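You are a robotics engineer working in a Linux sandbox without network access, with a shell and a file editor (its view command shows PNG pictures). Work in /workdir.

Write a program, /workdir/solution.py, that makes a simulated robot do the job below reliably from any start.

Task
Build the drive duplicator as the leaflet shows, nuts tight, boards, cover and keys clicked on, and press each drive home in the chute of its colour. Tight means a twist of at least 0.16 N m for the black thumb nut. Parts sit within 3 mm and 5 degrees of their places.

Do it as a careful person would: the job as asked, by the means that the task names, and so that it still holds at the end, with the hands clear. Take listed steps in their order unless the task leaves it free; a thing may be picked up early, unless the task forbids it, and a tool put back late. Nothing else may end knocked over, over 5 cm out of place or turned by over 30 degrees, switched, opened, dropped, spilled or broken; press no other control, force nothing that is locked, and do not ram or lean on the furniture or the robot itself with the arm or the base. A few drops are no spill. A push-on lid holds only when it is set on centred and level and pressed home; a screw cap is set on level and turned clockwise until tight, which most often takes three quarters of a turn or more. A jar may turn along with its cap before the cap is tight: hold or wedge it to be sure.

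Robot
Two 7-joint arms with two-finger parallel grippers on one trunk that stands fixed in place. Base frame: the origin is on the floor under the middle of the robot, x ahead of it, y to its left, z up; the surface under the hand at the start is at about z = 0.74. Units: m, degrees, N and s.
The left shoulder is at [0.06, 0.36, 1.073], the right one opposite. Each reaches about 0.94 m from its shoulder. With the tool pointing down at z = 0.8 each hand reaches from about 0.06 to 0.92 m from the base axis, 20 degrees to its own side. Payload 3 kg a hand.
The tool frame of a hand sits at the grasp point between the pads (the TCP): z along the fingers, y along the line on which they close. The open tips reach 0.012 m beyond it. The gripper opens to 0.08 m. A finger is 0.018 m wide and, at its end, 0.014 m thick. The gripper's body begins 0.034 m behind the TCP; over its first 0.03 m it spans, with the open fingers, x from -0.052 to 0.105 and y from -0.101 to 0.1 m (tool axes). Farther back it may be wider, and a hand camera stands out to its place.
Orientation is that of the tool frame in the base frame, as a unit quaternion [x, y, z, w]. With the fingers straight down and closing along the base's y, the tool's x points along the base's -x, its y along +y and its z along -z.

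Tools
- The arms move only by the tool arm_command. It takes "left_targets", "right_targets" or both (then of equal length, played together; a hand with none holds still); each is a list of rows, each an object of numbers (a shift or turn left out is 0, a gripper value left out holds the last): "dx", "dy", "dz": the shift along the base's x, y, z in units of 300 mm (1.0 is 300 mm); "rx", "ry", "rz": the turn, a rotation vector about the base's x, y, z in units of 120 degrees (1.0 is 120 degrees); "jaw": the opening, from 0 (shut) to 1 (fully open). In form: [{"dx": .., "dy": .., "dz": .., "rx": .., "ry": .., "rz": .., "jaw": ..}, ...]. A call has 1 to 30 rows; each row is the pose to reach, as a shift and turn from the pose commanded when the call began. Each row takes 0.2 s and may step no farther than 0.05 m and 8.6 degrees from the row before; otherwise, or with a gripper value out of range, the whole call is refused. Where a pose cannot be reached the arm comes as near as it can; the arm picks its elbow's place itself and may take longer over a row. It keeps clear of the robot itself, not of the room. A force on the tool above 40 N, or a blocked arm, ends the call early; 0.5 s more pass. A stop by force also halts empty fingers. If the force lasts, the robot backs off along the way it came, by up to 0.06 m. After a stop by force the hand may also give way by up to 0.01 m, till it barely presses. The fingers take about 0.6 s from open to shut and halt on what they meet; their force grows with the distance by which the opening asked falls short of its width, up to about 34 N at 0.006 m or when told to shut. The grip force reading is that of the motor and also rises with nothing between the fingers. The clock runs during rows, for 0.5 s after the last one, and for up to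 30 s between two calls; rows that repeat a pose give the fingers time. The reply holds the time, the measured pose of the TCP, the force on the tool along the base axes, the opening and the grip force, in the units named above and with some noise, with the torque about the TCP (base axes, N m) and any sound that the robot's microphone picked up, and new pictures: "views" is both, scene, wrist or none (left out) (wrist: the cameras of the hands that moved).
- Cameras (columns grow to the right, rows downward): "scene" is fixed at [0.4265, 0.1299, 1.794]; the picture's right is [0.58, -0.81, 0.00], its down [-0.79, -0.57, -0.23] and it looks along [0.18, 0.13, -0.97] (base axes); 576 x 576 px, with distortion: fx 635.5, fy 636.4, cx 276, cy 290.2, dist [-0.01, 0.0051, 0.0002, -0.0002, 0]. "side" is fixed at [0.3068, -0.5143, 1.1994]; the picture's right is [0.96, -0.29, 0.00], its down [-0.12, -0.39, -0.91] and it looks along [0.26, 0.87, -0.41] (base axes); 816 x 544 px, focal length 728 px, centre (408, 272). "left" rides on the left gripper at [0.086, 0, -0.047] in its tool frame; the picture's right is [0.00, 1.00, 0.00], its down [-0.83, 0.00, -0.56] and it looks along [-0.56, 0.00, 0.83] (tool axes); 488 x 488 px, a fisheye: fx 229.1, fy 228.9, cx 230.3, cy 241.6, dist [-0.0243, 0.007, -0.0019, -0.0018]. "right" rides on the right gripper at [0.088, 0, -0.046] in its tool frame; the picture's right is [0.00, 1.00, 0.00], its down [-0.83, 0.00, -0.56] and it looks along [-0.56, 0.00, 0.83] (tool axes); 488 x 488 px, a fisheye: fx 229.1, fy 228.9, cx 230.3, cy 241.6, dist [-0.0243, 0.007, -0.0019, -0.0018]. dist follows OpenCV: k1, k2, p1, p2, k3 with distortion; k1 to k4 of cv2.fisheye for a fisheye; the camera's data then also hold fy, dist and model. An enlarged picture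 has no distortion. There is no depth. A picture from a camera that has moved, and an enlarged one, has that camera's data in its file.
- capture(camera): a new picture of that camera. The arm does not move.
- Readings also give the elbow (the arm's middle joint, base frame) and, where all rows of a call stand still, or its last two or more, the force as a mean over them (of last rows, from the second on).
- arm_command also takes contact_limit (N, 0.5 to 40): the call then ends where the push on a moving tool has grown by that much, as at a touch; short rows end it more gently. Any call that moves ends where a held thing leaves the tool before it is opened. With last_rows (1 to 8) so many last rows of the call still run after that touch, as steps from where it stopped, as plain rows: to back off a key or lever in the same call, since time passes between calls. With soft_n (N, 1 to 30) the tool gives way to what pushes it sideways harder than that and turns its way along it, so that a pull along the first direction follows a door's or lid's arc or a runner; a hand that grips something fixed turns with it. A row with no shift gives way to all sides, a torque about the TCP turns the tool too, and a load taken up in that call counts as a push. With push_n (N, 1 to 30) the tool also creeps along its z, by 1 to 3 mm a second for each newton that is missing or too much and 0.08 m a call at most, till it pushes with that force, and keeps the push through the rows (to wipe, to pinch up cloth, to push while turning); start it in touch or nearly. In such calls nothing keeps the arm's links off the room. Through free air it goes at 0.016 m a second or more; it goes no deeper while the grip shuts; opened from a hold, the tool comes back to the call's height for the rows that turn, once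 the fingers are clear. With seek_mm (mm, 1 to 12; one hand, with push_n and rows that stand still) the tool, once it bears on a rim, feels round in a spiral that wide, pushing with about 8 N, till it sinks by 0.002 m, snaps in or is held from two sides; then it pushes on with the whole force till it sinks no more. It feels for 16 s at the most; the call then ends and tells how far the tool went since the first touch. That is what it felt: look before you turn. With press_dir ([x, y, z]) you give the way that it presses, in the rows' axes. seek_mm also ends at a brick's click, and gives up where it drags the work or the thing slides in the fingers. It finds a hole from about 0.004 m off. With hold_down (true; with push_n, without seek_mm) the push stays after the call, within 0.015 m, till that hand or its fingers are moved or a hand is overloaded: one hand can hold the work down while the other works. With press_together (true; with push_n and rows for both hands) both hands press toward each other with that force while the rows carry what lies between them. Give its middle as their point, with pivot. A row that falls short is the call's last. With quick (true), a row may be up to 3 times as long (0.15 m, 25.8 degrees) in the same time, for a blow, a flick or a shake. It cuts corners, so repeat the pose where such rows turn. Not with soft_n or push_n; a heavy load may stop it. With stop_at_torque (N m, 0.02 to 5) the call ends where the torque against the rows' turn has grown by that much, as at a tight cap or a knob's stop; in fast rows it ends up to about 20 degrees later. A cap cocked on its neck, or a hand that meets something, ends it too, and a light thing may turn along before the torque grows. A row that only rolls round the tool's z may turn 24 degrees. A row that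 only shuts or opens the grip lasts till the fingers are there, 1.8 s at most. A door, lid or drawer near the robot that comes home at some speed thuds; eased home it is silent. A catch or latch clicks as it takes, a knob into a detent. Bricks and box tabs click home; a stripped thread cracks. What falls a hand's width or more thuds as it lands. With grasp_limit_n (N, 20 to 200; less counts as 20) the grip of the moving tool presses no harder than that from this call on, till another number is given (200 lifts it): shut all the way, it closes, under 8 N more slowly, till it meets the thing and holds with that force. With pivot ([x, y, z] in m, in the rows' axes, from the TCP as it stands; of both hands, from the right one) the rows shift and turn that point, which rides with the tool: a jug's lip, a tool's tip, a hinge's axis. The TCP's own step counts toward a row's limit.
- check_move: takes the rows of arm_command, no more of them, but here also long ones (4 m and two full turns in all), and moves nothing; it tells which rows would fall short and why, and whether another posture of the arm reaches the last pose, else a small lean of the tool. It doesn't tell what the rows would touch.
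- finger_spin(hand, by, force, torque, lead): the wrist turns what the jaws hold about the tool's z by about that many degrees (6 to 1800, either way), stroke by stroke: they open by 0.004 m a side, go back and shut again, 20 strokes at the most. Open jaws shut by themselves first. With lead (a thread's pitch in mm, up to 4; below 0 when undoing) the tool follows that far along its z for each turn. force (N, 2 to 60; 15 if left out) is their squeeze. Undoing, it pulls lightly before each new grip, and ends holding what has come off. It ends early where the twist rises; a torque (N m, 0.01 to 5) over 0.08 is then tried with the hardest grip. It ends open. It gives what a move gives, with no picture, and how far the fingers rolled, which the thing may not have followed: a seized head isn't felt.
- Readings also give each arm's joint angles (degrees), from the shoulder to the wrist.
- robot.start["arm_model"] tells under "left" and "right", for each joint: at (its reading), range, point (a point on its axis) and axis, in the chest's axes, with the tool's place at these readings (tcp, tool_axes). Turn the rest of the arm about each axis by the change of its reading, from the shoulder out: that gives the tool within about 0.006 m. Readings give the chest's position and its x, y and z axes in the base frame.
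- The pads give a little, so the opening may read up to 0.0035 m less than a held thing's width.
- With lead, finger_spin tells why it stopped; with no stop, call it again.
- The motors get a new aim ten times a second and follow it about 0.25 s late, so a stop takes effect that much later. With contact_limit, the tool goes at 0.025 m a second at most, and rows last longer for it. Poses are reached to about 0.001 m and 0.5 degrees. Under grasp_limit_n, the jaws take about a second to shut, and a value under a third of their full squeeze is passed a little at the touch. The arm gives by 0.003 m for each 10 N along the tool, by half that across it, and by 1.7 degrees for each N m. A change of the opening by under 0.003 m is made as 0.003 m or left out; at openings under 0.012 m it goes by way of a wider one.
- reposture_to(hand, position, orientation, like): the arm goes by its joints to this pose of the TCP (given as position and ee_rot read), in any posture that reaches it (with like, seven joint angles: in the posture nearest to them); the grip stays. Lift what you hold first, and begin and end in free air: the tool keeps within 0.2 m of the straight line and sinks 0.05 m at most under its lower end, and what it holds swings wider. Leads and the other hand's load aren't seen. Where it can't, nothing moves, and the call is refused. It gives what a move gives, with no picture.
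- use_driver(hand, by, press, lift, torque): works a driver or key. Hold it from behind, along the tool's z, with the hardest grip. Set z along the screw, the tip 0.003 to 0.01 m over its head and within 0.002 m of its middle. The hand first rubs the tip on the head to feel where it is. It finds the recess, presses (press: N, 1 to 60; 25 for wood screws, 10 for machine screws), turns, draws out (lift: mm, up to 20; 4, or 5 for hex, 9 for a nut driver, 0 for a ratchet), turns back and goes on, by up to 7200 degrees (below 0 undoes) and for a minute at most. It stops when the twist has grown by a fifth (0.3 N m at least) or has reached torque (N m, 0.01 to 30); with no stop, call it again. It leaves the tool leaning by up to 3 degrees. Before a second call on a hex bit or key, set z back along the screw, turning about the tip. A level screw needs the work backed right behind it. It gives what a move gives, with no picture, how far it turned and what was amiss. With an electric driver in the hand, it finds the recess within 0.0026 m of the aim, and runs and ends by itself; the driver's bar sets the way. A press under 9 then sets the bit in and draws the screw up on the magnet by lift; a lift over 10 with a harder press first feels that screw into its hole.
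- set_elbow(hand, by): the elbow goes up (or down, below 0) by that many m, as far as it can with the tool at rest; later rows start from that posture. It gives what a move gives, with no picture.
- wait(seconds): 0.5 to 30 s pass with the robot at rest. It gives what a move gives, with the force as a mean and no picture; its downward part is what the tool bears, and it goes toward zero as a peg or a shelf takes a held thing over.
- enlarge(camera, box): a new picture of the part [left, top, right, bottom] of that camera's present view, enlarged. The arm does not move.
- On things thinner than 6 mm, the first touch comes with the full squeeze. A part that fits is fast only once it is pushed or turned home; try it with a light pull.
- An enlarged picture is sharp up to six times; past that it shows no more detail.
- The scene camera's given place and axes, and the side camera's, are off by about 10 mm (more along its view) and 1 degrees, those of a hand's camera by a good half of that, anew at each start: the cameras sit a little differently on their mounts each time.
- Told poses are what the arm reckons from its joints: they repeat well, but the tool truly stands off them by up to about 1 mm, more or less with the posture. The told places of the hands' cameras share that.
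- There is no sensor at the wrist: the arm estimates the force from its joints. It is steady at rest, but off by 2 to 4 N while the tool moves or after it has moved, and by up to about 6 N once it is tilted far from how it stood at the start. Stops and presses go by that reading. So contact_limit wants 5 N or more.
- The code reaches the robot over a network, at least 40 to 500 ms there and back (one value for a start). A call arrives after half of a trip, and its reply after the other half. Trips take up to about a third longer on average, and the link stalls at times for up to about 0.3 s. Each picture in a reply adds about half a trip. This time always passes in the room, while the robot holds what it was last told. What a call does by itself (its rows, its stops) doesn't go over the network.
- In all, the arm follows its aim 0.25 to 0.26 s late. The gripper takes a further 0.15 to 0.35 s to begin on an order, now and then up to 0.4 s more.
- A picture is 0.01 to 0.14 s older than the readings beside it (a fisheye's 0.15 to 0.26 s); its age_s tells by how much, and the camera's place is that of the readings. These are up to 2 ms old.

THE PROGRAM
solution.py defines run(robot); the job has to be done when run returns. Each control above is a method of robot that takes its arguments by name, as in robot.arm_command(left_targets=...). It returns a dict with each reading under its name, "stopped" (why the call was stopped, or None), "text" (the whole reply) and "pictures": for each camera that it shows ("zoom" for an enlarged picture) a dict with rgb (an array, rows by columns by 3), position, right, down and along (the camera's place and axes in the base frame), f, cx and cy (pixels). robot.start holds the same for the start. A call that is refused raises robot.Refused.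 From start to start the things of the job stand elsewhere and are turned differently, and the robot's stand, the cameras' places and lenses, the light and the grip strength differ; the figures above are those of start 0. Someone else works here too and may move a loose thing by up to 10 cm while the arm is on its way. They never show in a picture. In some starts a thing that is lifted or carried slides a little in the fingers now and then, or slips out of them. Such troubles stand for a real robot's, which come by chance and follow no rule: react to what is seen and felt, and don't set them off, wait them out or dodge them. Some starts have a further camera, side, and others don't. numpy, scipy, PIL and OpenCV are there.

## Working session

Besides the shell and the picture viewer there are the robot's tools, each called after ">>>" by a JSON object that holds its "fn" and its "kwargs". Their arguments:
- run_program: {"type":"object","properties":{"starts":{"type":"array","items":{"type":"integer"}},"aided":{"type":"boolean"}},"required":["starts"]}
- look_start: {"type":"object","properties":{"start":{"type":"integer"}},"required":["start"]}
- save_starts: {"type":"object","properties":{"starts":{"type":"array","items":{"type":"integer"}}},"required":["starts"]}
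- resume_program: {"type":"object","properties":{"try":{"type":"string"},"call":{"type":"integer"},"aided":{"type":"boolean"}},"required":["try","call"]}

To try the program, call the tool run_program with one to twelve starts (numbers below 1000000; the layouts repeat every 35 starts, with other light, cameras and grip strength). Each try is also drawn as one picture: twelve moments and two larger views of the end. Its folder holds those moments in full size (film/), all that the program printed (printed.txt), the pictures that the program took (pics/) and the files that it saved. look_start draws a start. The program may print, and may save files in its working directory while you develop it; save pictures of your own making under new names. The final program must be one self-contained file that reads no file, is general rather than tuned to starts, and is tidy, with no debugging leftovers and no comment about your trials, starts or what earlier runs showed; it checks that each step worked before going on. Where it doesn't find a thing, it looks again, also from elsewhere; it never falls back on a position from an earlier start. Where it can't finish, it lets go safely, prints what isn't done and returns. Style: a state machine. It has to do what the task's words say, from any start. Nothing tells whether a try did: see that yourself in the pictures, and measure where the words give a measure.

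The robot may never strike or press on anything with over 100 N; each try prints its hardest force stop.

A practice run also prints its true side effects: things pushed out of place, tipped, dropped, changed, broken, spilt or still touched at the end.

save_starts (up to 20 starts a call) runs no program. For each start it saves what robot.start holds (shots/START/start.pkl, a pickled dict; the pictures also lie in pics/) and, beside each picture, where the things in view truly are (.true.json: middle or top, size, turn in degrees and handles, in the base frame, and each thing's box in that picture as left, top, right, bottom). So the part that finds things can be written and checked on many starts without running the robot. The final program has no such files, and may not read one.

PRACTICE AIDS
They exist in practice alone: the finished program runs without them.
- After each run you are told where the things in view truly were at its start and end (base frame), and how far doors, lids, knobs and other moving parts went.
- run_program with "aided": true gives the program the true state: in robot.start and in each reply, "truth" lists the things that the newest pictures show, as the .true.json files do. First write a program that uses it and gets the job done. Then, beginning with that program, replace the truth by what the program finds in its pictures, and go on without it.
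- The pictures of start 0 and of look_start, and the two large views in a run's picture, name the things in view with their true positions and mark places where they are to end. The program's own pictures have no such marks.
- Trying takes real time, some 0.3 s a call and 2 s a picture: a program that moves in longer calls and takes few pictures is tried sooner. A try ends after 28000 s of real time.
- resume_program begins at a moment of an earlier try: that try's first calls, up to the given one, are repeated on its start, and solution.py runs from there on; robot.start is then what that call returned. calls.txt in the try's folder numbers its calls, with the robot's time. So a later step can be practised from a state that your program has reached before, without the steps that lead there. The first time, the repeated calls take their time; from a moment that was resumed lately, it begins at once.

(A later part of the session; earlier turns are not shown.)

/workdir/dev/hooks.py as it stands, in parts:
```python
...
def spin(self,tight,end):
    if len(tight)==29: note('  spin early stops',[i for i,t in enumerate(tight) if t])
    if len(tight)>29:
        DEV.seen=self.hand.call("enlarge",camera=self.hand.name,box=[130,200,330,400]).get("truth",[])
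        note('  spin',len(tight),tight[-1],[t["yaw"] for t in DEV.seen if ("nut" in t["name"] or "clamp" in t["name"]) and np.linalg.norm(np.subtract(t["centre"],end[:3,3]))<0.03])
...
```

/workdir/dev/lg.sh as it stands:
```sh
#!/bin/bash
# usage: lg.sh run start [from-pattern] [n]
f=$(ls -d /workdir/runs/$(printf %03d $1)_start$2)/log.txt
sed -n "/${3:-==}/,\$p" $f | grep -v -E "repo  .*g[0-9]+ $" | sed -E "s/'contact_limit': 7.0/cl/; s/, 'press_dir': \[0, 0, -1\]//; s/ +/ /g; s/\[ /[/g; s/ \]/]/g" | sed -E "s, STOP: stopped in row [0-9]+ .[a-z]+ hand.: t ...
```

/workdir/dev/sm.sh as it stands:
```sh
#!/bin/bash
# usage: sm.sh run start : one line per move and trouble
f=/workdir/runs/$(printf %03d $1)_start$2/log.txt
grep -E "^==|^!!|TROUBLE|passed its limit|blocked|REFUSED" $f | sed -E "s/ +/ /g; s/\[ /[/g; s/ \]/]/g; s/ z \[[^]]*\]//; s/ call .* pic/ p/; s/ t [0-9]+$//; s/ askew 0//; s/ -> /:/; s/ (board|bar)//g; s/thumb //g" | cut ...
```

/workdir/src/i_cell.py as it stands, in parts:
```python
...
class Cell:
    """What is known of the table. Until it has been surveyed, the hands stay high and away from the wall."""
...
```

>>> {"fn": "run_program", "kwargs": {"starts": [28,29,30,31,32,33,34], "aided": true}}

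```text
start 28: the program ran to its end; ended at 1480 s after 1105 calls; force stops 0; side effects: none; picture: runs/028_start28/film.png
truly, at the start (base frame, m): duplicator base middle [0.601, 0.159, 0.759], turned -95.0 degrees; orange drive chute middle [0.735, 0.153, 0.766], turned -95.0 degrees; teal drive chute middle [0.804, 0.139, 0.766], turned -92.0 degrees; clamp bar middle [0.815, 0.309, 0.747], turned 19.0 degrees; clamp bar middle [0.526, 0.377, 0.747], turned 170.0 degrees; connector board middle [0.679, -0.08, 0.747], turned 180.0 degrees; target drive middle [0.763, -0.041, 0.817], turned -90.0 degrees; connector board middle [0.533, -0.047, 0.747], turned 134.0 degrees; source drive middle [0.815, -0.04, 0.817], turned -90.0 degrees; black thumb nut middle [0.787, -0.139, 0.746], turned -8.0 degrees; black thumb nut middle [0.674, 0.0, 0.746], turned -37.0 degrees; switch board middle [0.788, 0.467, 0.751], turned 168.0 degrees; display module middle [0.701, 0.31, 0.748], turned -146.0 degrees; switch cover middle [0.525, 0.512, 0.748], turned 21.0 degrees; white key cap middle [0.706, 0.525, 0.746], turned -111.0 degrees; red key cap middle [0.469, 0.097, 0.746], turned 168.0 degrees
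truly, at the end (base frame, m): duplicator base middle [0.598, 0.161, 0.759], turned -93.0 degrees; orange drive chute middle [0.604, 0.161, 0.776], turned -93.0 degrees; teal drive chute middle [0.648, 0.158, 0.776], turned 87.0 degrees; clamp bar middle [0.62, 0.072, 0.758], turned -93.0 degrees; clamp bar middle [0.631, 0.247, 0.758], turned 86.0 degrees; connector board middle [0.647, 0.158, 0.757], turned -93.0 degrees; target drive middle [0.604, 0.161, 0.832], turned -93.0 degrees; connector board middle [0.604, 0.161, 0.757], turned -93.0 degrees; source drive middle [0.647, 0.158, 0.832], turned -93.0 degrees; black thumb nut middle [0.631, 0.247, 0.772], turned -75.0 degrees; black thumb nut middle [0.62, 0.072, 0.772], turned -150.0 degrees; switch board middle [0.552, 0.164, 0.761], turned -93.0 degrees; display module middle [0.554, 0.198, 0.767], turned 86.0 degrees; switch cover middle [0.552, 0.164, 0.758], turned -94.0 degrees; white key cap middle [0.551, 0.162, 0.773], turned 66.0 degrees; red key cap middle [0.55, 0.138, 0.773], turned 135.0 degrees

start 29: the program ran to its end; ended at 1499 s after 1188 calls; force stops 0; side effects: none; picture: runs/028_start29/film.png
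truly, at the start (base frame, m): duplicator base middle [0.6, 0.095, 0.759], turned -83.0 degrees; orange drive chute middle [0.747, 0.154, 0.766], turned -86.0 degrees; teal drive chute middle [0.814, 0.101, 0.766], turned -95.0 degrees; clamp bar middle [0.475, 0.43, 0.747], turned 68.0 degrees; clamp bar middle [0.793, 0.316, 0.747], turned -148.0 degrees; connector board middle [0.45, 0.174, 0.747], turned 141.0 degrees; target drive middle [0.778, -0.08, 0.817], turned -91.0 degrees; connector board middle [0.437, -0.081, 0.747], turned -84.0 degrees; source drive middle [0.83, -0.081, 0.817], turned -91.0 degrees; black thumb nut middle [0.518, -0.079, 0.746], turned -34.0 degrees; black thumb nut middle [0.705, -0.149, 0.746], turned 45.0 degrees; switch board middle [0.429, 0.319, 0.751], turned -5.0 degrees; display module middle [0.673, 0.331, 0.748], turned 89.0 degrees; switch cover middle [0.621, 0.324, 0.748], turned -87.0 degrees; white key cap middle [0.692, 0.261, 0.746], turned -96.0 degrees; red key cap middle [0.71, 0.325, 0.746], turned 104.0 degrees
truly, at the end (base frame, m): duplicator base middle [0.6, 0.094, 0.759], turned -83.0 degrees; orange drive chute middle [0.605, 0.095, 0.776], turned -83.0 degrees; teal drive chute middle [0.649, 0.1, 0.776], turned 97.0 degrees; clamp bar middle [0.637, 0.009, 0.758], turned -85.0 degrees; clamp bar middle [0.617, 0.184, 0.758], turned -83.0 degrees; connector board middle [0.649, 0.1, 0.757], turned -83.0 degrees; target drive middle [0.605, 0.095, 0.832], turned -83.0 degrees; connector board middle [0.605, 0.095, 0.757], turned -83.0 degrees; source drive middle [0.649, 0.1, 0.832], turned -83.0 degrees; black thumb nut middle [0.637, 0.01, 0.772], turned -103.0 degrees; black thumb nut middle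 [0.617, 0.185, 0.772], turned 120.0 degrees; switch board middle [0.554, 0.089, 0.761], turned -84.0 degrees; display module middle [0.55, 0.123, 0.767], turned 96.0 degrees; switch cover middle [0.554, 0.089, 0.758], turned -83.0 degrees; white key cap middle [0.554, 0.087, 0.773], turned -45.0 degrees; red key cap middle [0.557, 0.063, 0.773], turned -160.0 degrees

start 30: the program ran to its end; ended at 2120 s after 1509 calls; force stops 0; side effects: none; picture: runs/028_start30/film.png
truly, at the start (base frame, m): duplicator base middle [0.671, 0.093, 0.759], turned -93.0 degrees; orange drive chute middle [0.799, 0.057, 0.766], turned 98.0 degrees; teal drive chute middle [0.883, 0.079, 0.766], turned -93.0 degrees; clamp bar middle [0.859, 0.234, 0.747], turned 106.0 degrees; clamp bar middle [0.728, 0.275, 0.747], turned -65.0 degrees; connector board middle [0.518, -0.179, 0.747], turned 38.0 degrees; target drive middle [0.803, -0.16, 0.817], turned -81.0 degrees; connector board middle [0.487, -0.015, 0.747], turned -142.0 degrees; source drive middle [0.855, -0.152, 0.817], turned -81.0 degrees; black thumb nut middle [0.628, -0.101, 0.746], turned 155.0 degrees; black thumb nut middle [0.708, -0.136, 0.746], turned 163.0 degrees; switch board middle [0.571, 0.316, 0.751], turned 175.0 degrees; display module middle [0.602, 0.41, 0.748], turned 94.0 degrees; switch cover middle [0.462, 0.137, 0.748], turned 50.0 degrees; white key cap middle [0.614, -0.052, 0.746], turned 122.0 degrees; red key cap middle [0.813, 0.393, 0.746], turned -70.0 degrees
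truly, at the end (base frame, m): duplicator base middle [0.671, 0.093, 0.759], turned -93.0 degrees; orange drive chute middle [0.676, 0.093, 0.776], turned -93.0 degrees; teal drive chute middle [0.72, 0.09, 0.776], turned -93.0 degrees; clamp bar middle [0.693, 0.004, 0.758], turned -94.0 degrees; clamp bar middle [0.703, 0.178, 0.758], turned -95.0 degrees; connector board middle [0.72, 0.09, 0.757], turned -93.0 degrees; target drive middle [0.803, -0.16, 0.817], turned -81.0 degrees; connector board middle [0.676, 0.092, 0.757], turned -93.0 degrees; source drive middle [0.855, -0.152, 0.817], turned -81.0 degrees; black thumb nut middle [0.693, 0.003, 0.772], turned 145.0 degrees; black thumb nut middle [0.703, 0.179, 0.772], turned -129.0 degrees; switch board middle [0.624, 0.095, 0.761], turned -93.0 degrees; display module middle [0.625, 0.129, 0.767], turned 88.0 degrees; switch cover middle [0.624, 0.095, 0.764], turned -93.0 degrees; white key cap middle [0.614, -0.052, 0.746], turned 122.0 degrees; red key cap middle [0.813, 0.393, 0.746], turned -70.0 degrees
Stopped: the fingers met something on their way down to the cover
Not done: cover, white key, red key, yellow key, teal drive, orange drive

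start 31: the program ran to its end; ended at 1769 s after 1205 calls; force stops 0; side effects: none; picture: runs/028_start31/film.png
truly, at the start (base frame, m): duplicator base middle [0.537, 0.086, 0.759], turned 3.0 degrees; orange drive chute middle [0.798, 0.078, 0.766], turned 88.0 degrees; teal drive chute middle [0.87, 0.112, 0.766], turned -89.0 degrees; clamp bar middle [0.859, 0.274, 0.747], turned -42.0 degrees; clamp bar middle [0.937, 0.402, 0.747], turned -148.0 degrees; connector board middle [0.542, -0.043, 0.747], turned 8.0 degrees; target drive middle [0.815, -0.122, 0.817], turned -89.0 degrees; connector board middle [0.532, -0.113, 0.747], turned -32.0 degrees; source drive middle [0.867, -0.122, 0.817], turned -89.0 degrees; black thumb nut middle [0.645, -0.075, 0.746], turned -117.0 degrees; black thumb nut middle [0.696, -0.123, 0.746], turned 36.0 degrees; switch board middle [0.526, 0.351, 0.751], turned -160.0 degrees; display module middle [0.729, 0.168, 0.748], turned -92.0 degrees; switch cover middle [0.631, 0.268, 0.748], turned -10.0 degrees; white key cap middle [0.737, 0.1, 0.746], turned 70.0 degrees; red key cap middle [0.653, 0.205, 0.746], turned -103.0 degrees
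truly, at the end (base frame, m): duplicator base middle [0.537, 0.085, 0.759], turned 3.0 degrees; orange drive chute middle [0.537, 0.09, 0.776], turned 2.0 degrees; teal drive chute middle [0.535, 0.134, 0.776], turned 3.0 degrees; clamp bar middle [0.623, 0.116, 0.758], turned -178.0 degrees; clamp bar middle [0.448, 0.109, 0.758], turned -178.0 degrees; connector board middle [0.537, 0.09, 0.757], turned 3.0 degrees; target drive middle [0.537, 0.09, 0.832], turned 3.0 degrees; connector board middle [0.535, 0.134, 0.757], turned 2.0 degrees; source drive middle [0.535, 0.134, 0.832], turned 3.0 degrees; black thumb nut middle [0.448, 0.108, 0.772], turned -77.0 degrees; black thumb nut middle [0.624, 0.116, 0.772], turned -145.0 degrees; switch board middle [0.539, 0.038, 0.761], turned 2.0 degrees; display module middle [0.505, 0.037, 0.767], turned -178.0 degrees; switch cover middle [0.539, 0.038, 0.758], turned 2.0 degrees; white key cap middle [0.541, 0.038, 0.773], turned -123.0 degrees; red key cap middle [0.565, 0.039, 0.773], turned 79.0 degrees
Not right: the teal drive does not sit in its place

start 32: the program ran to its end; ended at 1455 s after 1082 calls; force stops 0; side effects: none; picture: runs/028_start32/film.png
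truly, at the start (base frame, m): duplicator base middle [0.615, 0.162, 0.759], turned -90.0 degrees; orange drive chute middle [0.745, 0.177, 0.766], turned 94.0 degrees; teal drive chute middle [0.815, 0.17, 0.766], turned -93.0 degrees; clamp bar middle [0.552, 0.337, 0.747], turned 177.0 degrees; clamp bar middle [0.682, 0.541, 0.747], turned -75.0 degrees; connector board middle [0.612, -0.037, 0.747], turned -96.0 degrees; target drive middle [0.764, -0.027, 0.817], turned -111.0 degrees; connector board middle [0.365, 0.023, 0.747], turned 127.0 degrees; source drive middle [0.812, -0.045, 0.817], turned -111.0 degrees; black thumb nut middle [0.538, -0.035, 0.746], turned 180.0 degrees; black thumb nut middle [0.491, 0.118, 0.746], turned -168.0 degrees; switch board middle [0.438, 0.299, 0.751], turned 18.0 degrees; display module middle [0.691, 0.342, 0.748], turned 0.0 degrees; switch cover middle [0.411, 0.451, 0.748], turned -156.0 degrees; white key cap middle [0.814, 0.464, 0.746], turned -49.0 degrees; red key cap middle [0.619, 0.339, 0.746], turned 136.0 degrees
truly, at the end (base frame, m): duplicator base middle [0.616, 0.162, 0.759], turned -91.0 degrees; orange drive chute middle [0.621, 0.162, 0.776], turned 90.0 degrees; teal drive chute middle [0.665, 0.161, 0.776], turned 90.0 degrees; clamp bar middle [0.644, 0.249, 0.758], turned 89.0 degrees; clamp bar middle [0.643, 0.074, 0.758], turned -91.0 degrees; connector board middle [0.621, 0.162, 0.757], turned -90.0 degrees; target drive middle [0.621, 0.162, 0.832], turned -90.0 degrees; connector board middle [0.665, 0.162, 0.757], turned -90.0 degrees; source drive middle [0.665, 0.162, 0.832], turned -90.0 degrees; black thumb nut middle [0.642, 0.074, 0.772], turned 137.0 degrees; black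 thumb nut middle [0.644, 0.25, 0.772], turned 61.0 degrees; switch board middle [0.569, 0.163, 0.761], turned -91.0 degrees; display module middle [0.569, 0.197, 0.767], turned -90.0 degrees; switch cover middle [0.569, 0.163, 0.758], turned -91.0 degrees; white key cap middle [0.569, 0.161, 0.773], turned -160.0 degrees; red key cap middle [0.569, 0.137, 0.773], turned 151.0 degrees

start 33: the program ran to its end; ended at 1857 s after 1113 calls; force stops 0; side effects: none; picture: runs/028_start33/film.png
truly, at the start (base frame, m): duplicator base middle [0.687, 0.228, 0.759], turned -92.0 degrees; orange drive chute middle [0.816, 0.232, 0.766], turned -88.0 degrees; teal drive chute middle [0.872, 0.2, 0.766], turned -90.0 degrees; clamp bar middle [0.58, 0.578, 0.747], turned -44.0 degrees; clamp bar middle [0.805, 0.399, 0.747], turned 140.0 degrees; connector board middle [0.482, 0.041, 0.747], turned 78.0 degrees; target drive middle [0.711, -0.004, 0.817], turned -105.0 degrees; connector board middle [0.539, -0.049, 0.747], turned 83.0 degrees; source drive middle [0.761, -0.017, 0.817], turned -105.0 degrees; black thumb nut middle [0.575, 0.242, 0.746], turned -170.0 degrees; black thumb nut middle [0.578, 0.058, 0.746], turned -172.0 degrees; switch board middle [0.457, 0.4, 0.751], turned 162.0 degrees; display module middle [0.576, 0.429, 0.748], turned 62.0 degrees; switch cover middle [0.661, 0.458, 0.748], turned -95.0 degrees; white key cap middle [0.555, 0.292, 0.746], turned 45.0 degrees; red key cap middle [0.599, 0.37, 0.746], turned 63.0 degrees
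truly, at the end (base frame, m): duplicator base middle [0.684, 0.228, 0.759], turned -91.0 degrees; orange drive chute middle [0.688, 0.228, 0.776], turned -91.0 degrees; teal drive chute middle [0.733, 0.227, 0.776], turned -91.0 degrees; clamp bar middle [0.71, 0.14, 0.758], turned 89.0 degrees; clamp bar middle [0.711, 0.315, 0.758], turned 89.0 degrees; connector board middle [0.689, 0.228, 0.757], turned -91.0 degrees; target drive middle [0.689, 0.228, 0.832], turned -90.0 degrees; connector board middle [0.733, 0.227, 0.757], turned -90.0 degrees; source drive middle [0.733, 0.227, 0.832], turned -91.0 degrees; black thumb nut middle [0.71, 0.139, 0.772], turned 94.0 degrees; black thumb nut middle [0.711, 0.315, 0.772], turned -179.0 degrees; switch board middle [0.637, 0.228, 0.761], turned -91.0 degrees; display module middle [0.637, 0.262, 0.767], turned -91.0 degrees; switch cover middle [0.637, 0.228, 0.758], turned -90.0 degrees; white key cap middle [0.637, 0.226, 0.773], turned 120.0 degrees; red key cap middle [0.636, 0.202, 0.773], turned -118.0 degrees

start 34: the program ran to its end; ended at 2963 s after 2457 calls; force stops 0; side effects: none; picture: runs/028_start34/film.png
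truly, at the start (base frame, m): duplicator base middle [0.628, 0.157, 0.759], turned -96.0 degrees; orange drive chute middle [0.754, 0.153, 0.766], turned -88.0 degrees; teal drive chute middle [0.831, 0.129, 0.766], turned 90.0 degrees; clamp bar middle [0.552, 0.355, 0.747], turned 127.0 degrees; clamp bar middle [0.46, 0.268, 0.747], turned -102.0 degrees; connector board middle [0.498, -0.019, 0.747], turned 6.0 degrees; target drive middle [0.748, -0.082, 0.817], turned -54.0 degrees; connector board middle [0.458, 0.152, 0.747], turned -138.0 degrees; source drive middle [0.79, -0.051, 0.817], turned -54.0 degrees; black thumb nut middle [0.575, -0.031, 0.746], turned -84.0 degrees; black thumb nut middle [0.526, -0.08, 0.746], turned 80.0 degrees; switch board middle [0.523, 0.501, 0.751], turned 122.0 degrees; display module middle [0.843, 0.49, 0.748], turned 38.0 degrees; switch cover middle [0.664, 0.54, 0.748], turned 165.0 degrees; white key cap middle [0.701, 0.4, 0.746], turned 61.0 degrees; red key cap middle [0.812, 0.38, 0.746], turned 22.0 degrees
truly, at the end (base frame, m): duplicator base middle [0.627, 0.157, 0.759], turned -96.0 degrees; orange drive chute middle [0.632, 0.157, 0.776], turned -96.0 degrees; teal drive chute middle [0.676, 0.153, 0.776], turned 84.0 degrees; clamp bar middle [0.663, 0.241, 0.758], turned 84.0 degrees; clamp bar middle [0.645, 0.067, 0.758], turned -98.0 degrees; connector board middle [0.632, 0.157, 0.757], turned -96.0 degrees; target drive middle [0.748, -0.082, 0.817], turned -54.0 degrees; connector board middle [0.676, 0.152, 0.757], turned -96.0 degrees; source drive middle [0.79, -0.051, 0.817], turned -54.0 degrees; black thumb nut middle [0.645, 0.067, 0.772], turned -159.0 degrees; black thumb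 nut middle [0.663, 0.242, 0.772], turned 123.0 degrees; switch board middle [0.58, 0.162, 0.761], turned -96.0 degrees; display module middle [0.584, 0.196, 0.767], turned 84.0 degrees; switch cover middle [0.664, 0.54, 0.748], turned 165.0 degrees; white key cap middle [0.701, 0.4, 0.746], turned 61.0 degrees; red key cap middle [0.812, 0.38, 0.746], turned 22.0 degrees
Stopped: no way was found to fit the cover
Not done: cover, white key, red key, yellow key, teal drive, orange drive
```

```bash
cd /workdir
for s in 28 29 31 32 33; do echo "-- $s"; dev/sm.sh 28 $s 130 | grep -v "^=="; done; for s in 28 29 30 31 32 33 34; do grep -E "^  spin" runs/028_start$s/log.txt | sed -E 's/  spin //; s/early stops/\nE/; s/True/T/; s/False/f/; s/\[[-0-9.]+, //; s/\.0\]//; s/^[0-9]+ //' | tr '\n' ' '; echo; done
```

```text
-- 28
!! face orange drive lead 0.74 pics 0 err [-1]
!! face teal drive lead 0.38 pics 0 err [-1]
!! TROUBLE in pick : the fingers did not get hold of the white key
!! TROUBLE in recover : no clear way was found for the left arm
!! after recover: [('white key cap', [758, 547, 746], -111.0, 0)] missing ['white key']
!! examine white key [757. 547.] 277:True white key z0.0 t0 y-0 true [(0, -111.0, 6)] 0s
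!! after recover: [('white key cap', [758, 547, 746], -111.0, 0)] missing []
-- 29
!! face orange drive lead 0.86 pics 0 err [0]
!! face teal drive lead 0.47 pics 0 err [0]
!! TROUBLE in insert : the teal drive did not go into its place
!! after recover: [('source drive', [649, 97, 1034], -82.0, 0), ('source drive', [602, 107, 1015], 40.0, 40), ('source drive', [51
-- 31
!! face teal drive lead 0.51 pics 0 err [0]
!! face orange drive lead 0.83 pics 0 err [1]
!! TROUBLE in sight : the nut is not where it was
!! examine nut [724. -186.] 206:True nut z1.5 t0 y2 true [(0, 37.0, 6)] 19s
!! after recover: [('black nut', [448, 107, 772], -77.0, 0), ('black nut', [725, -186, 746], 37.0, 0)] missing []
!! TROUBLE in carry : the left arm stopped on its way: stopped (left hand): the held thing left the tool; the commanded pose is no
!! examine switch [568. 234.] 247:True switch z-0.1 t0 y177 true [(0, 177.0, 11)] 15s
!! after recover: [('switch', [567, 236, 751], 177.0, 0)] missing []
-- 32
!! face teal drive lead 0.42 pics 0 err [1]
!! face orange drive lead 0.79 pics 0 err [1]
!! TROUBLE in pick : the orange drive did not come up
!! face orange drive lead -0.57 pics 0 err [1]
!! after recover: [('target drive', [764, -27, 817], -111.0, 0)] missing []
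-- 33
!! face orange drive lead 0.93 pics 0 err [0]
!! face teal drive lead -0.04 pics 3 err [0]
!! TROUBLE in sight : the clamp is not where it was
!! examine clamp [485. 589.] 178:True clamp z-1.8 t0 y145 true [(0, -35.0, 7)] 18s
!! after recover: [('clamp', [484, 589, 747], -35.0, 0), ('clamp', [712, 315, 758], 89.0, 0)] missing []
!! TROUBLE in pick : the clamp did not come up
!! examine clamp [570. 586.] 201:True clamp z-0.3 t0 y-0 true [(0, 0.0, 7)] 17s
!! after recover: [('clamp', [569, 587, 747], 0.0, 0), ('clamp', [712, 315, 758], 89.0, 0)] missing []
 E [] f -154 f 138 f 76 f 22 f -47 f -108 f -141 T -145 T -147 T -150 f -151 T -151  E [] f -91 f -159 f 140 f 86 f 17 f -43 T -51 T -62 T -67 T -75 
 E [] f -109 f -177 f 122 f 68 f 0 f -61 T -88 T -97 T -99 f -101 T -103  E 20] T -170 f 122 f 60 f 6 f -62 f -124 f -178 f 129 T 123 T 120 T 120 T 120 
 E [] f 124 f 55 f -5 f -59 f -128 f 171 T 170 T 159 T 145 T 144  E [4] T -72 f -141 T -179 T 160 f 93 f 34 f -21 f -84 T -114 T -128 T -128 T -129 
 E [] f -76 f -144 f 155 f 101 T 60 f -1 f -46 T -74 T -75 T -75 T -77  E [] f -165 f 127 f 67 f 13 f -55 f -108 T -118 T -134 T -138 T -145 
 E [] f 130 f 62 f 1 f -53 f -121 f 178 T 161 T 139 T 139 T 137  E [] f 42 f -25 f -86 f -140 f 152 f 100 T 67 T 63 T 62 T 62 
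 E [26] f 157 f 89 f 28 f -26 f -94 T -151 T -157 T 176 T -179  E [3] f 77 f 9 f -52 f -107 f -175 T 155 T 125 T 109 T 94 
 E [] f 104 f 35 f -26 f -81 f -149 T 155 T 140 T 131 T 123  E [] f -170 f 122 f 62 f 8 f -59 f -116 T -152 T -156 T -158 f -159 T -159 
```

```bash
cd /workdir && dev/sm.sh 28 30 130 | sed -n '/== cover/,$p' | head -14; dev/lg.sh 28 30 "== switch cover\|== cover" 62 190
```

```text
== cover:cover left cost 7.78 w 39.00 at [68. 0. 16.] p 230
!! TROUBLE in press : the cover did not click home
!! examine cover [624. 95.] 255:True cover z16.8 t5 y-93 P true [(5, -93.0, 24)] 16s
!! after recover: [('switch cover', [624, 95, 764], -93.0, 5)] missing []
== cover:cover left cost 10.65 w 39.00 at [-68. 0. 16.] p 278
!! TROUBLE in pick : the fingers met something on their way down to the cover
!! examine cover [624. 95.] 279:True cover z16.7 t5 y-93 P true [(5, -93.0, 24)] 11s
!! after recover: [('switch cover', [624, 95, 764], -93.0, 5)] missing []
== cover:spot left cost 21.82 w 39.00 at [-70. 0. 16.] p 302
!! TROUBLE in pick : the fingers met something on their way down to the cover
!! examine cover [625. 96.] 303:True cover z16.7 t5 y-93 P true [(5, -93.0, 24)] 14s
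!! after recover: [('switch cover', [624, 95, 764], -93.0, 5)] missing []
== cover:spot left cost 25.61 w 39.00 at [-70. 0. 16.] p 326
!! TROUBLE in pick : the fingers met something on their way down to the cover
== cover -> cover left cost 7.78 w 39.00 at [68. 0. 16.] z [-0.5 0. -0.87] askew 0 call 849 pic 230 t 1529
 #852 1139.9 l arm_ [506.2 190.7 811.2] F [-1.1 -0.6 2.] w49.1 g0 
 sight 0.78 0.71 te [-0.9 -1. -0.6] y0.0 foot0.0
 level te [-0.9 -1. -0.6] y0.0 foot0.0 inB [-33. -211. 0.] y143.0
 #854 1141.0 l arm_ [506.9 189.9 811.] F [-0.9 -0.8 1.4] w49.1 g0 
 #855 1144.4 l arm_ {cl} [506.8 189.7 757.6] F [-0.7 1. 2.6] w49.1 g0 
 #856 1146.2 l arm_ [506.5 189.8 757.1] F [-0.8 0.8 2.1] w38.7 g32 
 #857 1147.2 l arm_ [507.2 190.3 811.9] F [1.1 0.7 0.7] w38.7 g31 
 align 0.79 0.75 [1.52 0.27 -3.67 -0.09 -3.48 -0.1] te [-0.1 0.3 -8.7] y-0.0 foot57.0 base te [0.6 0.3 -1.3] y0.2 foot0.0
 #869 1157.3 l arm_ [620.7 27.6 822.3] F [-1. 0.8 0.3] w38.7 g31 
 #870 1159.5 l arm_ {cl} [620.1 27.5 793.9] F [-0.5 0.8 1.1] w38.7 g31 
 align 0.79 0.47 [1.5 0.14 -3.62 -0.15 -3.43 -0.] te [0.6 0.9 -4.4] y0.4 foot37.0 base te [0.1 -0.4 -0.1] y0.4 foot0.0
 #878 1167.3 l arm_ [621.2 28.1 793.9] F [-1.8 0.2 1.4] w38.7 g31 
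 #879 1168.1 l arm_ {cl} [621.1 28.3 792.8] F [-1.5 0.4 1.] w38.7 g31 
 #880 1168.9 l arm_ [621.2 28.3 792.8] F [-1.6 0.5 1.] w38.7 g31 
 #881 1170.7 l arm_ {cl} [621.2 28.1 777.2] F [-1.9 0.5 1.3] w38.7 g31 CONTACT
 touch 13.23 te [-1.3 0.9 -4.8] y0.3 foot20.0 inB [-1.5 -47.1 20.] y0.0
 #883 1172.5 l arm_ [620.3 28.6 794.9] F [-2.1 0.9 1.9] w38.7 g31 
 align 0.77 0.75 [1.8 0.3 -3.38 -0.15 -3.32 -0.08] te [0.2 0.6 -4.6] y0.3 foot38.0 base te [0.9 0.5 -1.] y0.3 foot0.0
 #891 1177.2 l arm_ [620.5 27.1 795.3] F [-2.2 1.5 1.5] w38.7 g31 
 #892 1178.0 l arm_ {cl} [620.6 27.2 794.1] F [-2.5 0.3 1.8] w38.7 g31 
 #893 1178.7 l arm_ [620.6 27.1 794.1] F [-2.4 0.2 1.8] w38.7 g31 
 #894 1180.7 l arm_ {cl} [620.9 27.3 774.9] F [-1. 1.8 2.] w38.7 g32 CONTACT
 touch 9.77 te [-0.5 0.6 -4.2] y0.1 foot18.0 inB [-0.5 -47.1 18.] y0.0
 #896 1185.4 l arm_ {'push_n': 10, 'seek_mm': 4} [621.1 25.8 767.5] F [-1.8 0.7 2.2] w38.7 g31 the left tool went since the first touch: [0.0003, -0.0012, -0.0073] STOP: stopped in row 2 (le
 #897 1186.6 l arm_ {'contact_limit': 5} [621.1 25.8 767.6] F [-1.7 1.4 2.2] w38.7 g31 CONTACT
 seek 3.88 te [-0.6 1.1 -5.3] y-0.4 foot11.0 inB [0.5 -47. 11.] y0.0
 #898 1187.3 l arm_ [621.8 25.5 796.] F [-0.2 -0.8 3.4] w38.7 g31 
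 align 0.80 0.78 [0.8 0.15 -2.54 -0.04 -2.32 0.02] te [0.5 1.2 -5.3] y-0.1 foot39.0 base te [0.3 0.4 -1.1] y0.3 foot0.0
 #906 1191.7 l arm_ [620. 27.7 795.] F [-1.9 0.6 0.7] w38.7 g31 
 #907 1192.5 l arm_ {cl} [619.9 27.4 794.] F [-1.6 1. 1.3] w38.7 g31 
 #908 1193.2 l arm_ [619.9 27.4 794.2] F [-1.6 1. 1.3] w38.7 g31 
 #909 1195.3 l arm_ {cl} [620.2 27.6 775.4] F [-2.5 0.8 0.5] w38.7 g31 CONTACT
 touch 9.44 te [-0.7 1.7 -3.9] y-0.1 foot18.0 inB [-1.5 -48.1 18.] y0.0
 #911 1203.4 l arm_ {'push_n': 10, 'seek_mm': 4} [620.9 25.4 767.1] F [-1.5 2.7 1.9] w38.7 g31 the left tool went since the first touch: [0.0005, -0.0023, -0.0079] STOP: stopped in row 2 (le
 #912 1204.6 l arm_ {'contact_limit': 5} [620.9 25.4 767.1] F [-1.3 2.3 1.3] w38.7 g31 CONTACT
 seek 1.53 te [-2. 1.8 -4.] y1.4 foot10.0 inB [0.5 -48. 10.] y1.0
 #913 1206.0 l arm_ [620.9 25.4 767.1] F [-1.3 2. 1.1] w42.6 g0 
 #914 1206.9 l arm_ [620.5 23.2 770.8] F [-1.4 2. 1.1] w42.6 g0 
 #915 1207.9 l arm_ [620.9 22.9 825.1] F [0.3 1.4 0.5] w42.6 g0 
 #919 1212.8 l arm_ [623.7 95.5 830.4] F [-0.7 0.9 2.5] w11.7 g0 
 #920 1213.5 l arm_ [623.6 95.5 830.4] F [-0.5 0.5 2.] w11.7 g0 
 #921 1216.8 l arm_ {cl} [624.3 94.9 786.1] F [-0.9 -0.2 2.4] w11.8 g0 CONTACT
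 tips 5.52 te [0.2 -0.3 -1.] y1.3 foot10.0 inB [0.5 -47. 10.] y1.0
 #923 1219.5 l arm_ [623.8 95.1 785.8] F [-1.1 -0.6 11.2] w11.7 g0 
 #924 1221.0 l arm_ [623.8 95.1 785.7] F [-1.3 0.3 18.3] w11.7 g0 
 #925 1222.6 l arm_ [623.7 95.3 785.5] F [-0.6 -0.4 27.1] w11.7 g0 
 #926 1223.8 l arm_ [623.8 95.3 785.5] F [-1.1 -0.2 28.9] w11.7 g0 
 #927 1225.0 l arm_ [623.8 95.2 785.5] F [-1.8 0.1 31.3] w11.7 g0 
 #928 1226.1 l arm_ [623.9 95.2 785.5] F [-2. 0. 31.1] w11.7 g0 
 #929 1227.9 l arm_ [623.4 95.5 786.] F [-0.7 -0.7 4.] w11.6 g0 
 press 5.42 te [-0.8 -0.3 -1.] y0.3 foot10.0 inB [0.5 -48. 10.] y0.0
 #930 1228.7 l arm_ [623.2 95.6 788.1] F [0.3 -0.1 1.5] w11.7 g0 
 #931 1229.4 l arm_ [623.3 95.5 788.1] F [0.2 -0.2 1.5] w11.7 g0 
 #932 1230.5 l arm_ {cl} [623.2 95.3 785.9] F [-0.6 1.1 2.] w11.7 g0 CONTACT
 tips 5.32 te [0.2 -0.3 -1.] y0.3 foot10.0 inB [0.5 -47. 10.] y0.0
 #934 1233.2 l arm_ [622.9 95.7 785.7] F [-1.2 -0.4 10.2] w11.6 g0 
 #935 1234.8 l arm_ [623. 95.7 785.5] F [-1.9 0.5 18.] w11.6 g0 
 #936 1236.3 l arm_ [623.1 95.7 785.4] F [-0.6 -0.3 26.4] w11.6 g0 
 #937 1237.9 l arm_ [623.3 95.8 785.4] F [-1.7 0.4 34.3] w11.7 g0 
 #938 1239.1 l arm_ [623.4 95.8 785.4] F [-1.8 0.7 35.7] w11.7 g0 
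 #939 1240.2 l arm_ [623.5 95.8 785.4] F [-1.1 0.3 34.6] w11.7 g0 
```

```bash
cd /workdir && dev/sm.sh 28 34 130 | sed -n '/== display/,$p' | head -12; cat dev/feas2.py; cat dev/show.py; grep -n "COVER" -B0 -A4 src/c_parts.py | head -60
```

```text
== display:display left cost 1.51 w 18.00 at [2. 0. 21.] p 218
!! TROUBLE in choose : no way was found to fit the cover
!! examine cover [600. -153.] 254:False cover z0.1 t0 y-0 true [] 15s
!! examine cover [627. -153.] 257:False cover z0.1 t0 y-0 true [] 17s
!! examine cover [667. 540.] 320:True cover z0.9 t1 y165 true [(0, 165.0, 8)] 15s
!! after recover: [] missing []
!! TROUBLE in choose : no way was found to fit the cover
!! examine cover [597. -152.] 343:False cover z-0.1 t0 y180 true [] 15s
!! examine cover [601. -162.] 346:False cover z-0.9 t1 y180 true [] 13s
!! examine cover [805. -175.] 349:False cover z-0.1 t0 y-54 true [] 16s
!! examine cover [666. 540.] 412:True cover z0.8 t1 y165 true [(0, 165.0, 8)] 19s
!! after recover: [] missing []
exec(open('/workdir/dev/ld.py').read())
exec(open('/workdir/dev/truth.py').read())
import time
NAMES={'duplicator base':BASE,'orange drive chute':ORANGE_CHUTE,'teal drive chute':TEAL_CHUTE,'clamp bar':CLAMP,'connector board':CONNECTOR,'target drive':ORANGE_DRIVE,'source drive':TEAL_DRIVE,'black thumb nut':NUT,'switch board':SWITCH,'display module':DISPLAY,'switch cover':COVER,'white key cap':WHITE_KEY,'red key cap':RED_KEY,'yellow key cap':YELLOW_KEY}
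class Fake:
    class Refused(Exception): pass
    def __init__(s,n): s.start=pickle.load(open(f'/workdir/shots/{n}/start.pkl','rb'))
def make(n):
    cell=Cell(Fake(n))
    th=[Thing(NAMES[t['name']],pose([*t['centre'][:2],t['foot_top_z'][0]],rot_z(t['yaw']))) for t in truth(n) if t['name'] in NAMES]
    cell.base=[t for t in th if t.kind is BASE][0]; cell.things=[t for t in th if t.kind is not BASE]
    cell.surveyed=True
    ymax=max(apply(t.T,t.kind.shape.corners)[:,1].max() for t in th)
    cell.wall=min(w for w in (.52,.572,.622,.672,9) if w>ymax)+.028
    cell.clutter=np.vstack([apply(t.T,RACK.skin()) for t in cell.things if t.kind.shape is DRIVE])
    import hashlib,os
    st=cell.hands[0].robot.start
    f='/workdir/dev/cache/%s.pkl'%hashlib.md5(repr(np.round(np.r_[st['left_position'],st['right_position'],st['pictures']['scene']['position']],3).tolist()).encode()).hexdigest()[:10]
    if os.path.exists(f):
        C=pickle.load(open(f,'rb')); K={k.name:k for k in NAMES.values()}; est=[Thing(K[n],T) for n,T in C['things']]
        for t in th:
            c=[e for e in est if e.kind is t.kind]
            if not c: print('   survey missed',t.kind.name); continue
            e=min(c,key=lambda e:np.linalg.norm(e.T[:3,3]-t.T[:3,3]))
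            if not alike(t.kind,e.T,t.T,5*MM,4): print('   survey off',t.kind.name,(e.T[:3,3]-t.T[:3,3])*1e3,yaw_of(e.T)-yaw_of(t.T))
        cell.base,*cell.things=est; cell.clutter,cell.wall=C['clutter'],C['wall']; cell.cached=True
        if cell.missing(): print('   missing',[k.name for k in cell.missing()])
    return cell
def why(cell,th,T,rise,picking):
    res=[]
    for a in cell.approaches(th,T,rise,picking):
        for i,g in enumerate(a.grips):
            for j in range(len(a.places)):
                if a.costs[i,j]<np.inf:
                    c,X=a.hand.arm.spheres(a.postures[i,j]); o=a.obstacles
                    l=o.links(c[0]); h=min(o.hand(shifted(X[0],u*rise*UP),g.opening if picking else g.width+RELEASE) for u in (0,.15,.4,.7,1))
                    res.append((min(l,h),l,h,a,i,j))
    res.sort(key=lambda r:-r[0])
    print('   ','pick' if picking else 'put',th.kind.name,T[:2,3],'yaw %.0f'%yaw_of(T),'far',[round(float(np.linalg.norm((h.arm.shoulder-T[:3,3])[:2])),3) for h in cell.hands],'n',len(res),'ok',sum(r[0]>LEAST_ROOM for r in res))
    for m,l,h,a,i,j in res[:2]:
        g=a.grips[i]; c,X=a.hand.arm.spheres(a.postures[i,j]); rooms=[]
        for o in cell.things+[cell.base]:
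            ob=Obstacles(apply(o.T,o.kind.shape.skin),0,9); rooms.append((min(ob.links(c[0]),ob.hand(X[0],g.opening)),o.kind.name))
        ob=Obstacles(NO_POINTS,0,cell.wall); rooms.append((min(ob.links(c[0]),ob.hand(X[0],g.opening)),'wall'))
        ob=Obstacles(cell.clutter,0,9); rooms.append((min(ob.links(c[0]),ob.hand(X[0],g.opening)),'rack'))
        print('       %s links %.0f hand %.0f'%(a.hand.name,l*1e3,h*1e3),(g.T[:3,3]/MM).round(0),'w%.0f'%(g.width*1e3),X[0][:3,2].round(2),[(n,round(r*1e3)) for r,n in sorted(rooms)[:2]])
def go(n,verbose=False):
    cell=make(n); out=[]
    for step in LEAFLET:
        seats=[s for s in step if any(t.kind is s.kind and not t.seat for t in cell.things)]
        while seats:
            t0=time.time(); plan,seat=cell.plan(seats)
            if not plan:
                for th in cell.things:
                    if th.kind is seats[0].kind and not th.seat:
                        why(cell,th,th.T,HOVER,True); why(cell,th,shifted(cell.base.T@seats[0].T,seats[0].rest*UP),seats[0].entry-seats[0].rest+10*MM,False)
                out.append('FAIL:'+seats[0].name.replace(' ','_')); s=seats.pop(0)
                c=[t for t in cell.things if t.kind is s.kind and not t.seat]
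                if c: c[0].T,c[0].seat=cell.base.T@s.T,s
                continue
            th=plan.thing
            if verbose: print(th.kind.name,'->',seat.name if seat else 'spot',plan.hand.name,'%.1f'%plan.cost,(plan.grip.T[:3,3]/MM).round(0),plan.grip.T[:3,2].round(2),plan.grip.askew,plan.grip.width,'%.1fs'%(time.time()-t0))
            if plan.cost>6 or not seat: out.append('%s%s:%.0f%s'%('' if seat else '~',th.kind.name.replace(' ','_'),plan.cost,'/%d'%angle_between(plan.grip.T,plan.grip.first) if plan.grip.askew else ''))
            if seat:
                T=cell.base.T@seat.T
                th.T,th.seat=min((T@place(yaw=u) for u in seat.kind.turns),key=lambda T:angle_between(T,plan.goal)),seat; seats.remove(seat)
                if seat.kind.presses:
                    ways=cell.approaches(th,shifted(th.T,seat.rest*UP),20*MM,grips=th.kind.presses)
                    if not cheapest(th,ways,ways): out.append('NOPRESS:'+seat.name.replace(' ','_'))
            else: th.T,th.relays=plan.goal,th.relays+1
    print(n,'base',cell.base.T[:2,3].round(2),'%.0f'%yaw_of(cell.base.T),'wall %.2f'%cell.wall,'*' if hasattr(cell,'cached') else '',' '.join(out),flush=True)
if __name__=='__main__':
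    v=sys.argv[1]=='v'
    for n in sys.argv[1+v:]: go(int(n),v)
exec(open('/workdir/dev/ld.py').read())
run,start=sys.argv[1:3]; size=int(sys.argv[3]); ims=[]
for n in sys.argv[4:]:
    f=glob.glob(f'/workdir/runs/{int(run):03d}_start{start}/p{int(n):03d}_*.pkl')[0]; r=pickle.load(open(f,'rb'))
    ims.append(lab(cv2.resize(bgr(cv2.imdecode(r['pic']['rgb'],1)),(size,size),interpolation=cv2.INTER_AREA),f'{n} {r["tag"]}'))
k=max(1,1200//size); ims+=[ims[0]*0]*(-len(ims)%k if len(ims)>k else 0)
cv2.imwrite('/workdir/v/a.png',np.vstack([np.hstack(ims[i:i+k]) for i in range(0,len(ims),k)]))
273:COVER = Kind("cover", cover_shape(), 16.1, [Paint(BLACK, (-58, 58), y, 16.1) for y in (-15, 15)],
274-             holds=grips([(x, 0, 4, abs(x) / 20) for x in (0, -25, 25)], 0, 39)
275-             + grips([(x, 0, 2, 0) for x in (-62.5, 62.5)], 0, 39, 3.0, (-36, -30, -24, -18, 18, 24, 30, 36))
276-             + askew([(0, 0, 4, 0), (-40, 0, 4, 2), (40, 0, 4, 2)], 0, 39, [8], (20, 35), both_ways=True),
277-             presses=presses(0, 0, 16.1, [0], 12))
--
312:    [Seat(COVER, "", 0, PANEL, PLATE, 25, 1.5)],
313-    [Seat(kind, "", x, PANEL, PLATE + 16.5, 6, 1.5) for kind, x in zip((WHITE_KEY, RED_KEY, YELLOW_KEY), STEMS)],
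314-    [Seat(kind, "", 0, y, PLATE + 8.5, 44, 6) for kind, y in zip((TEAL_DRIVE, ORANGE_DRIVE), ROWS.values())],
315-]
```

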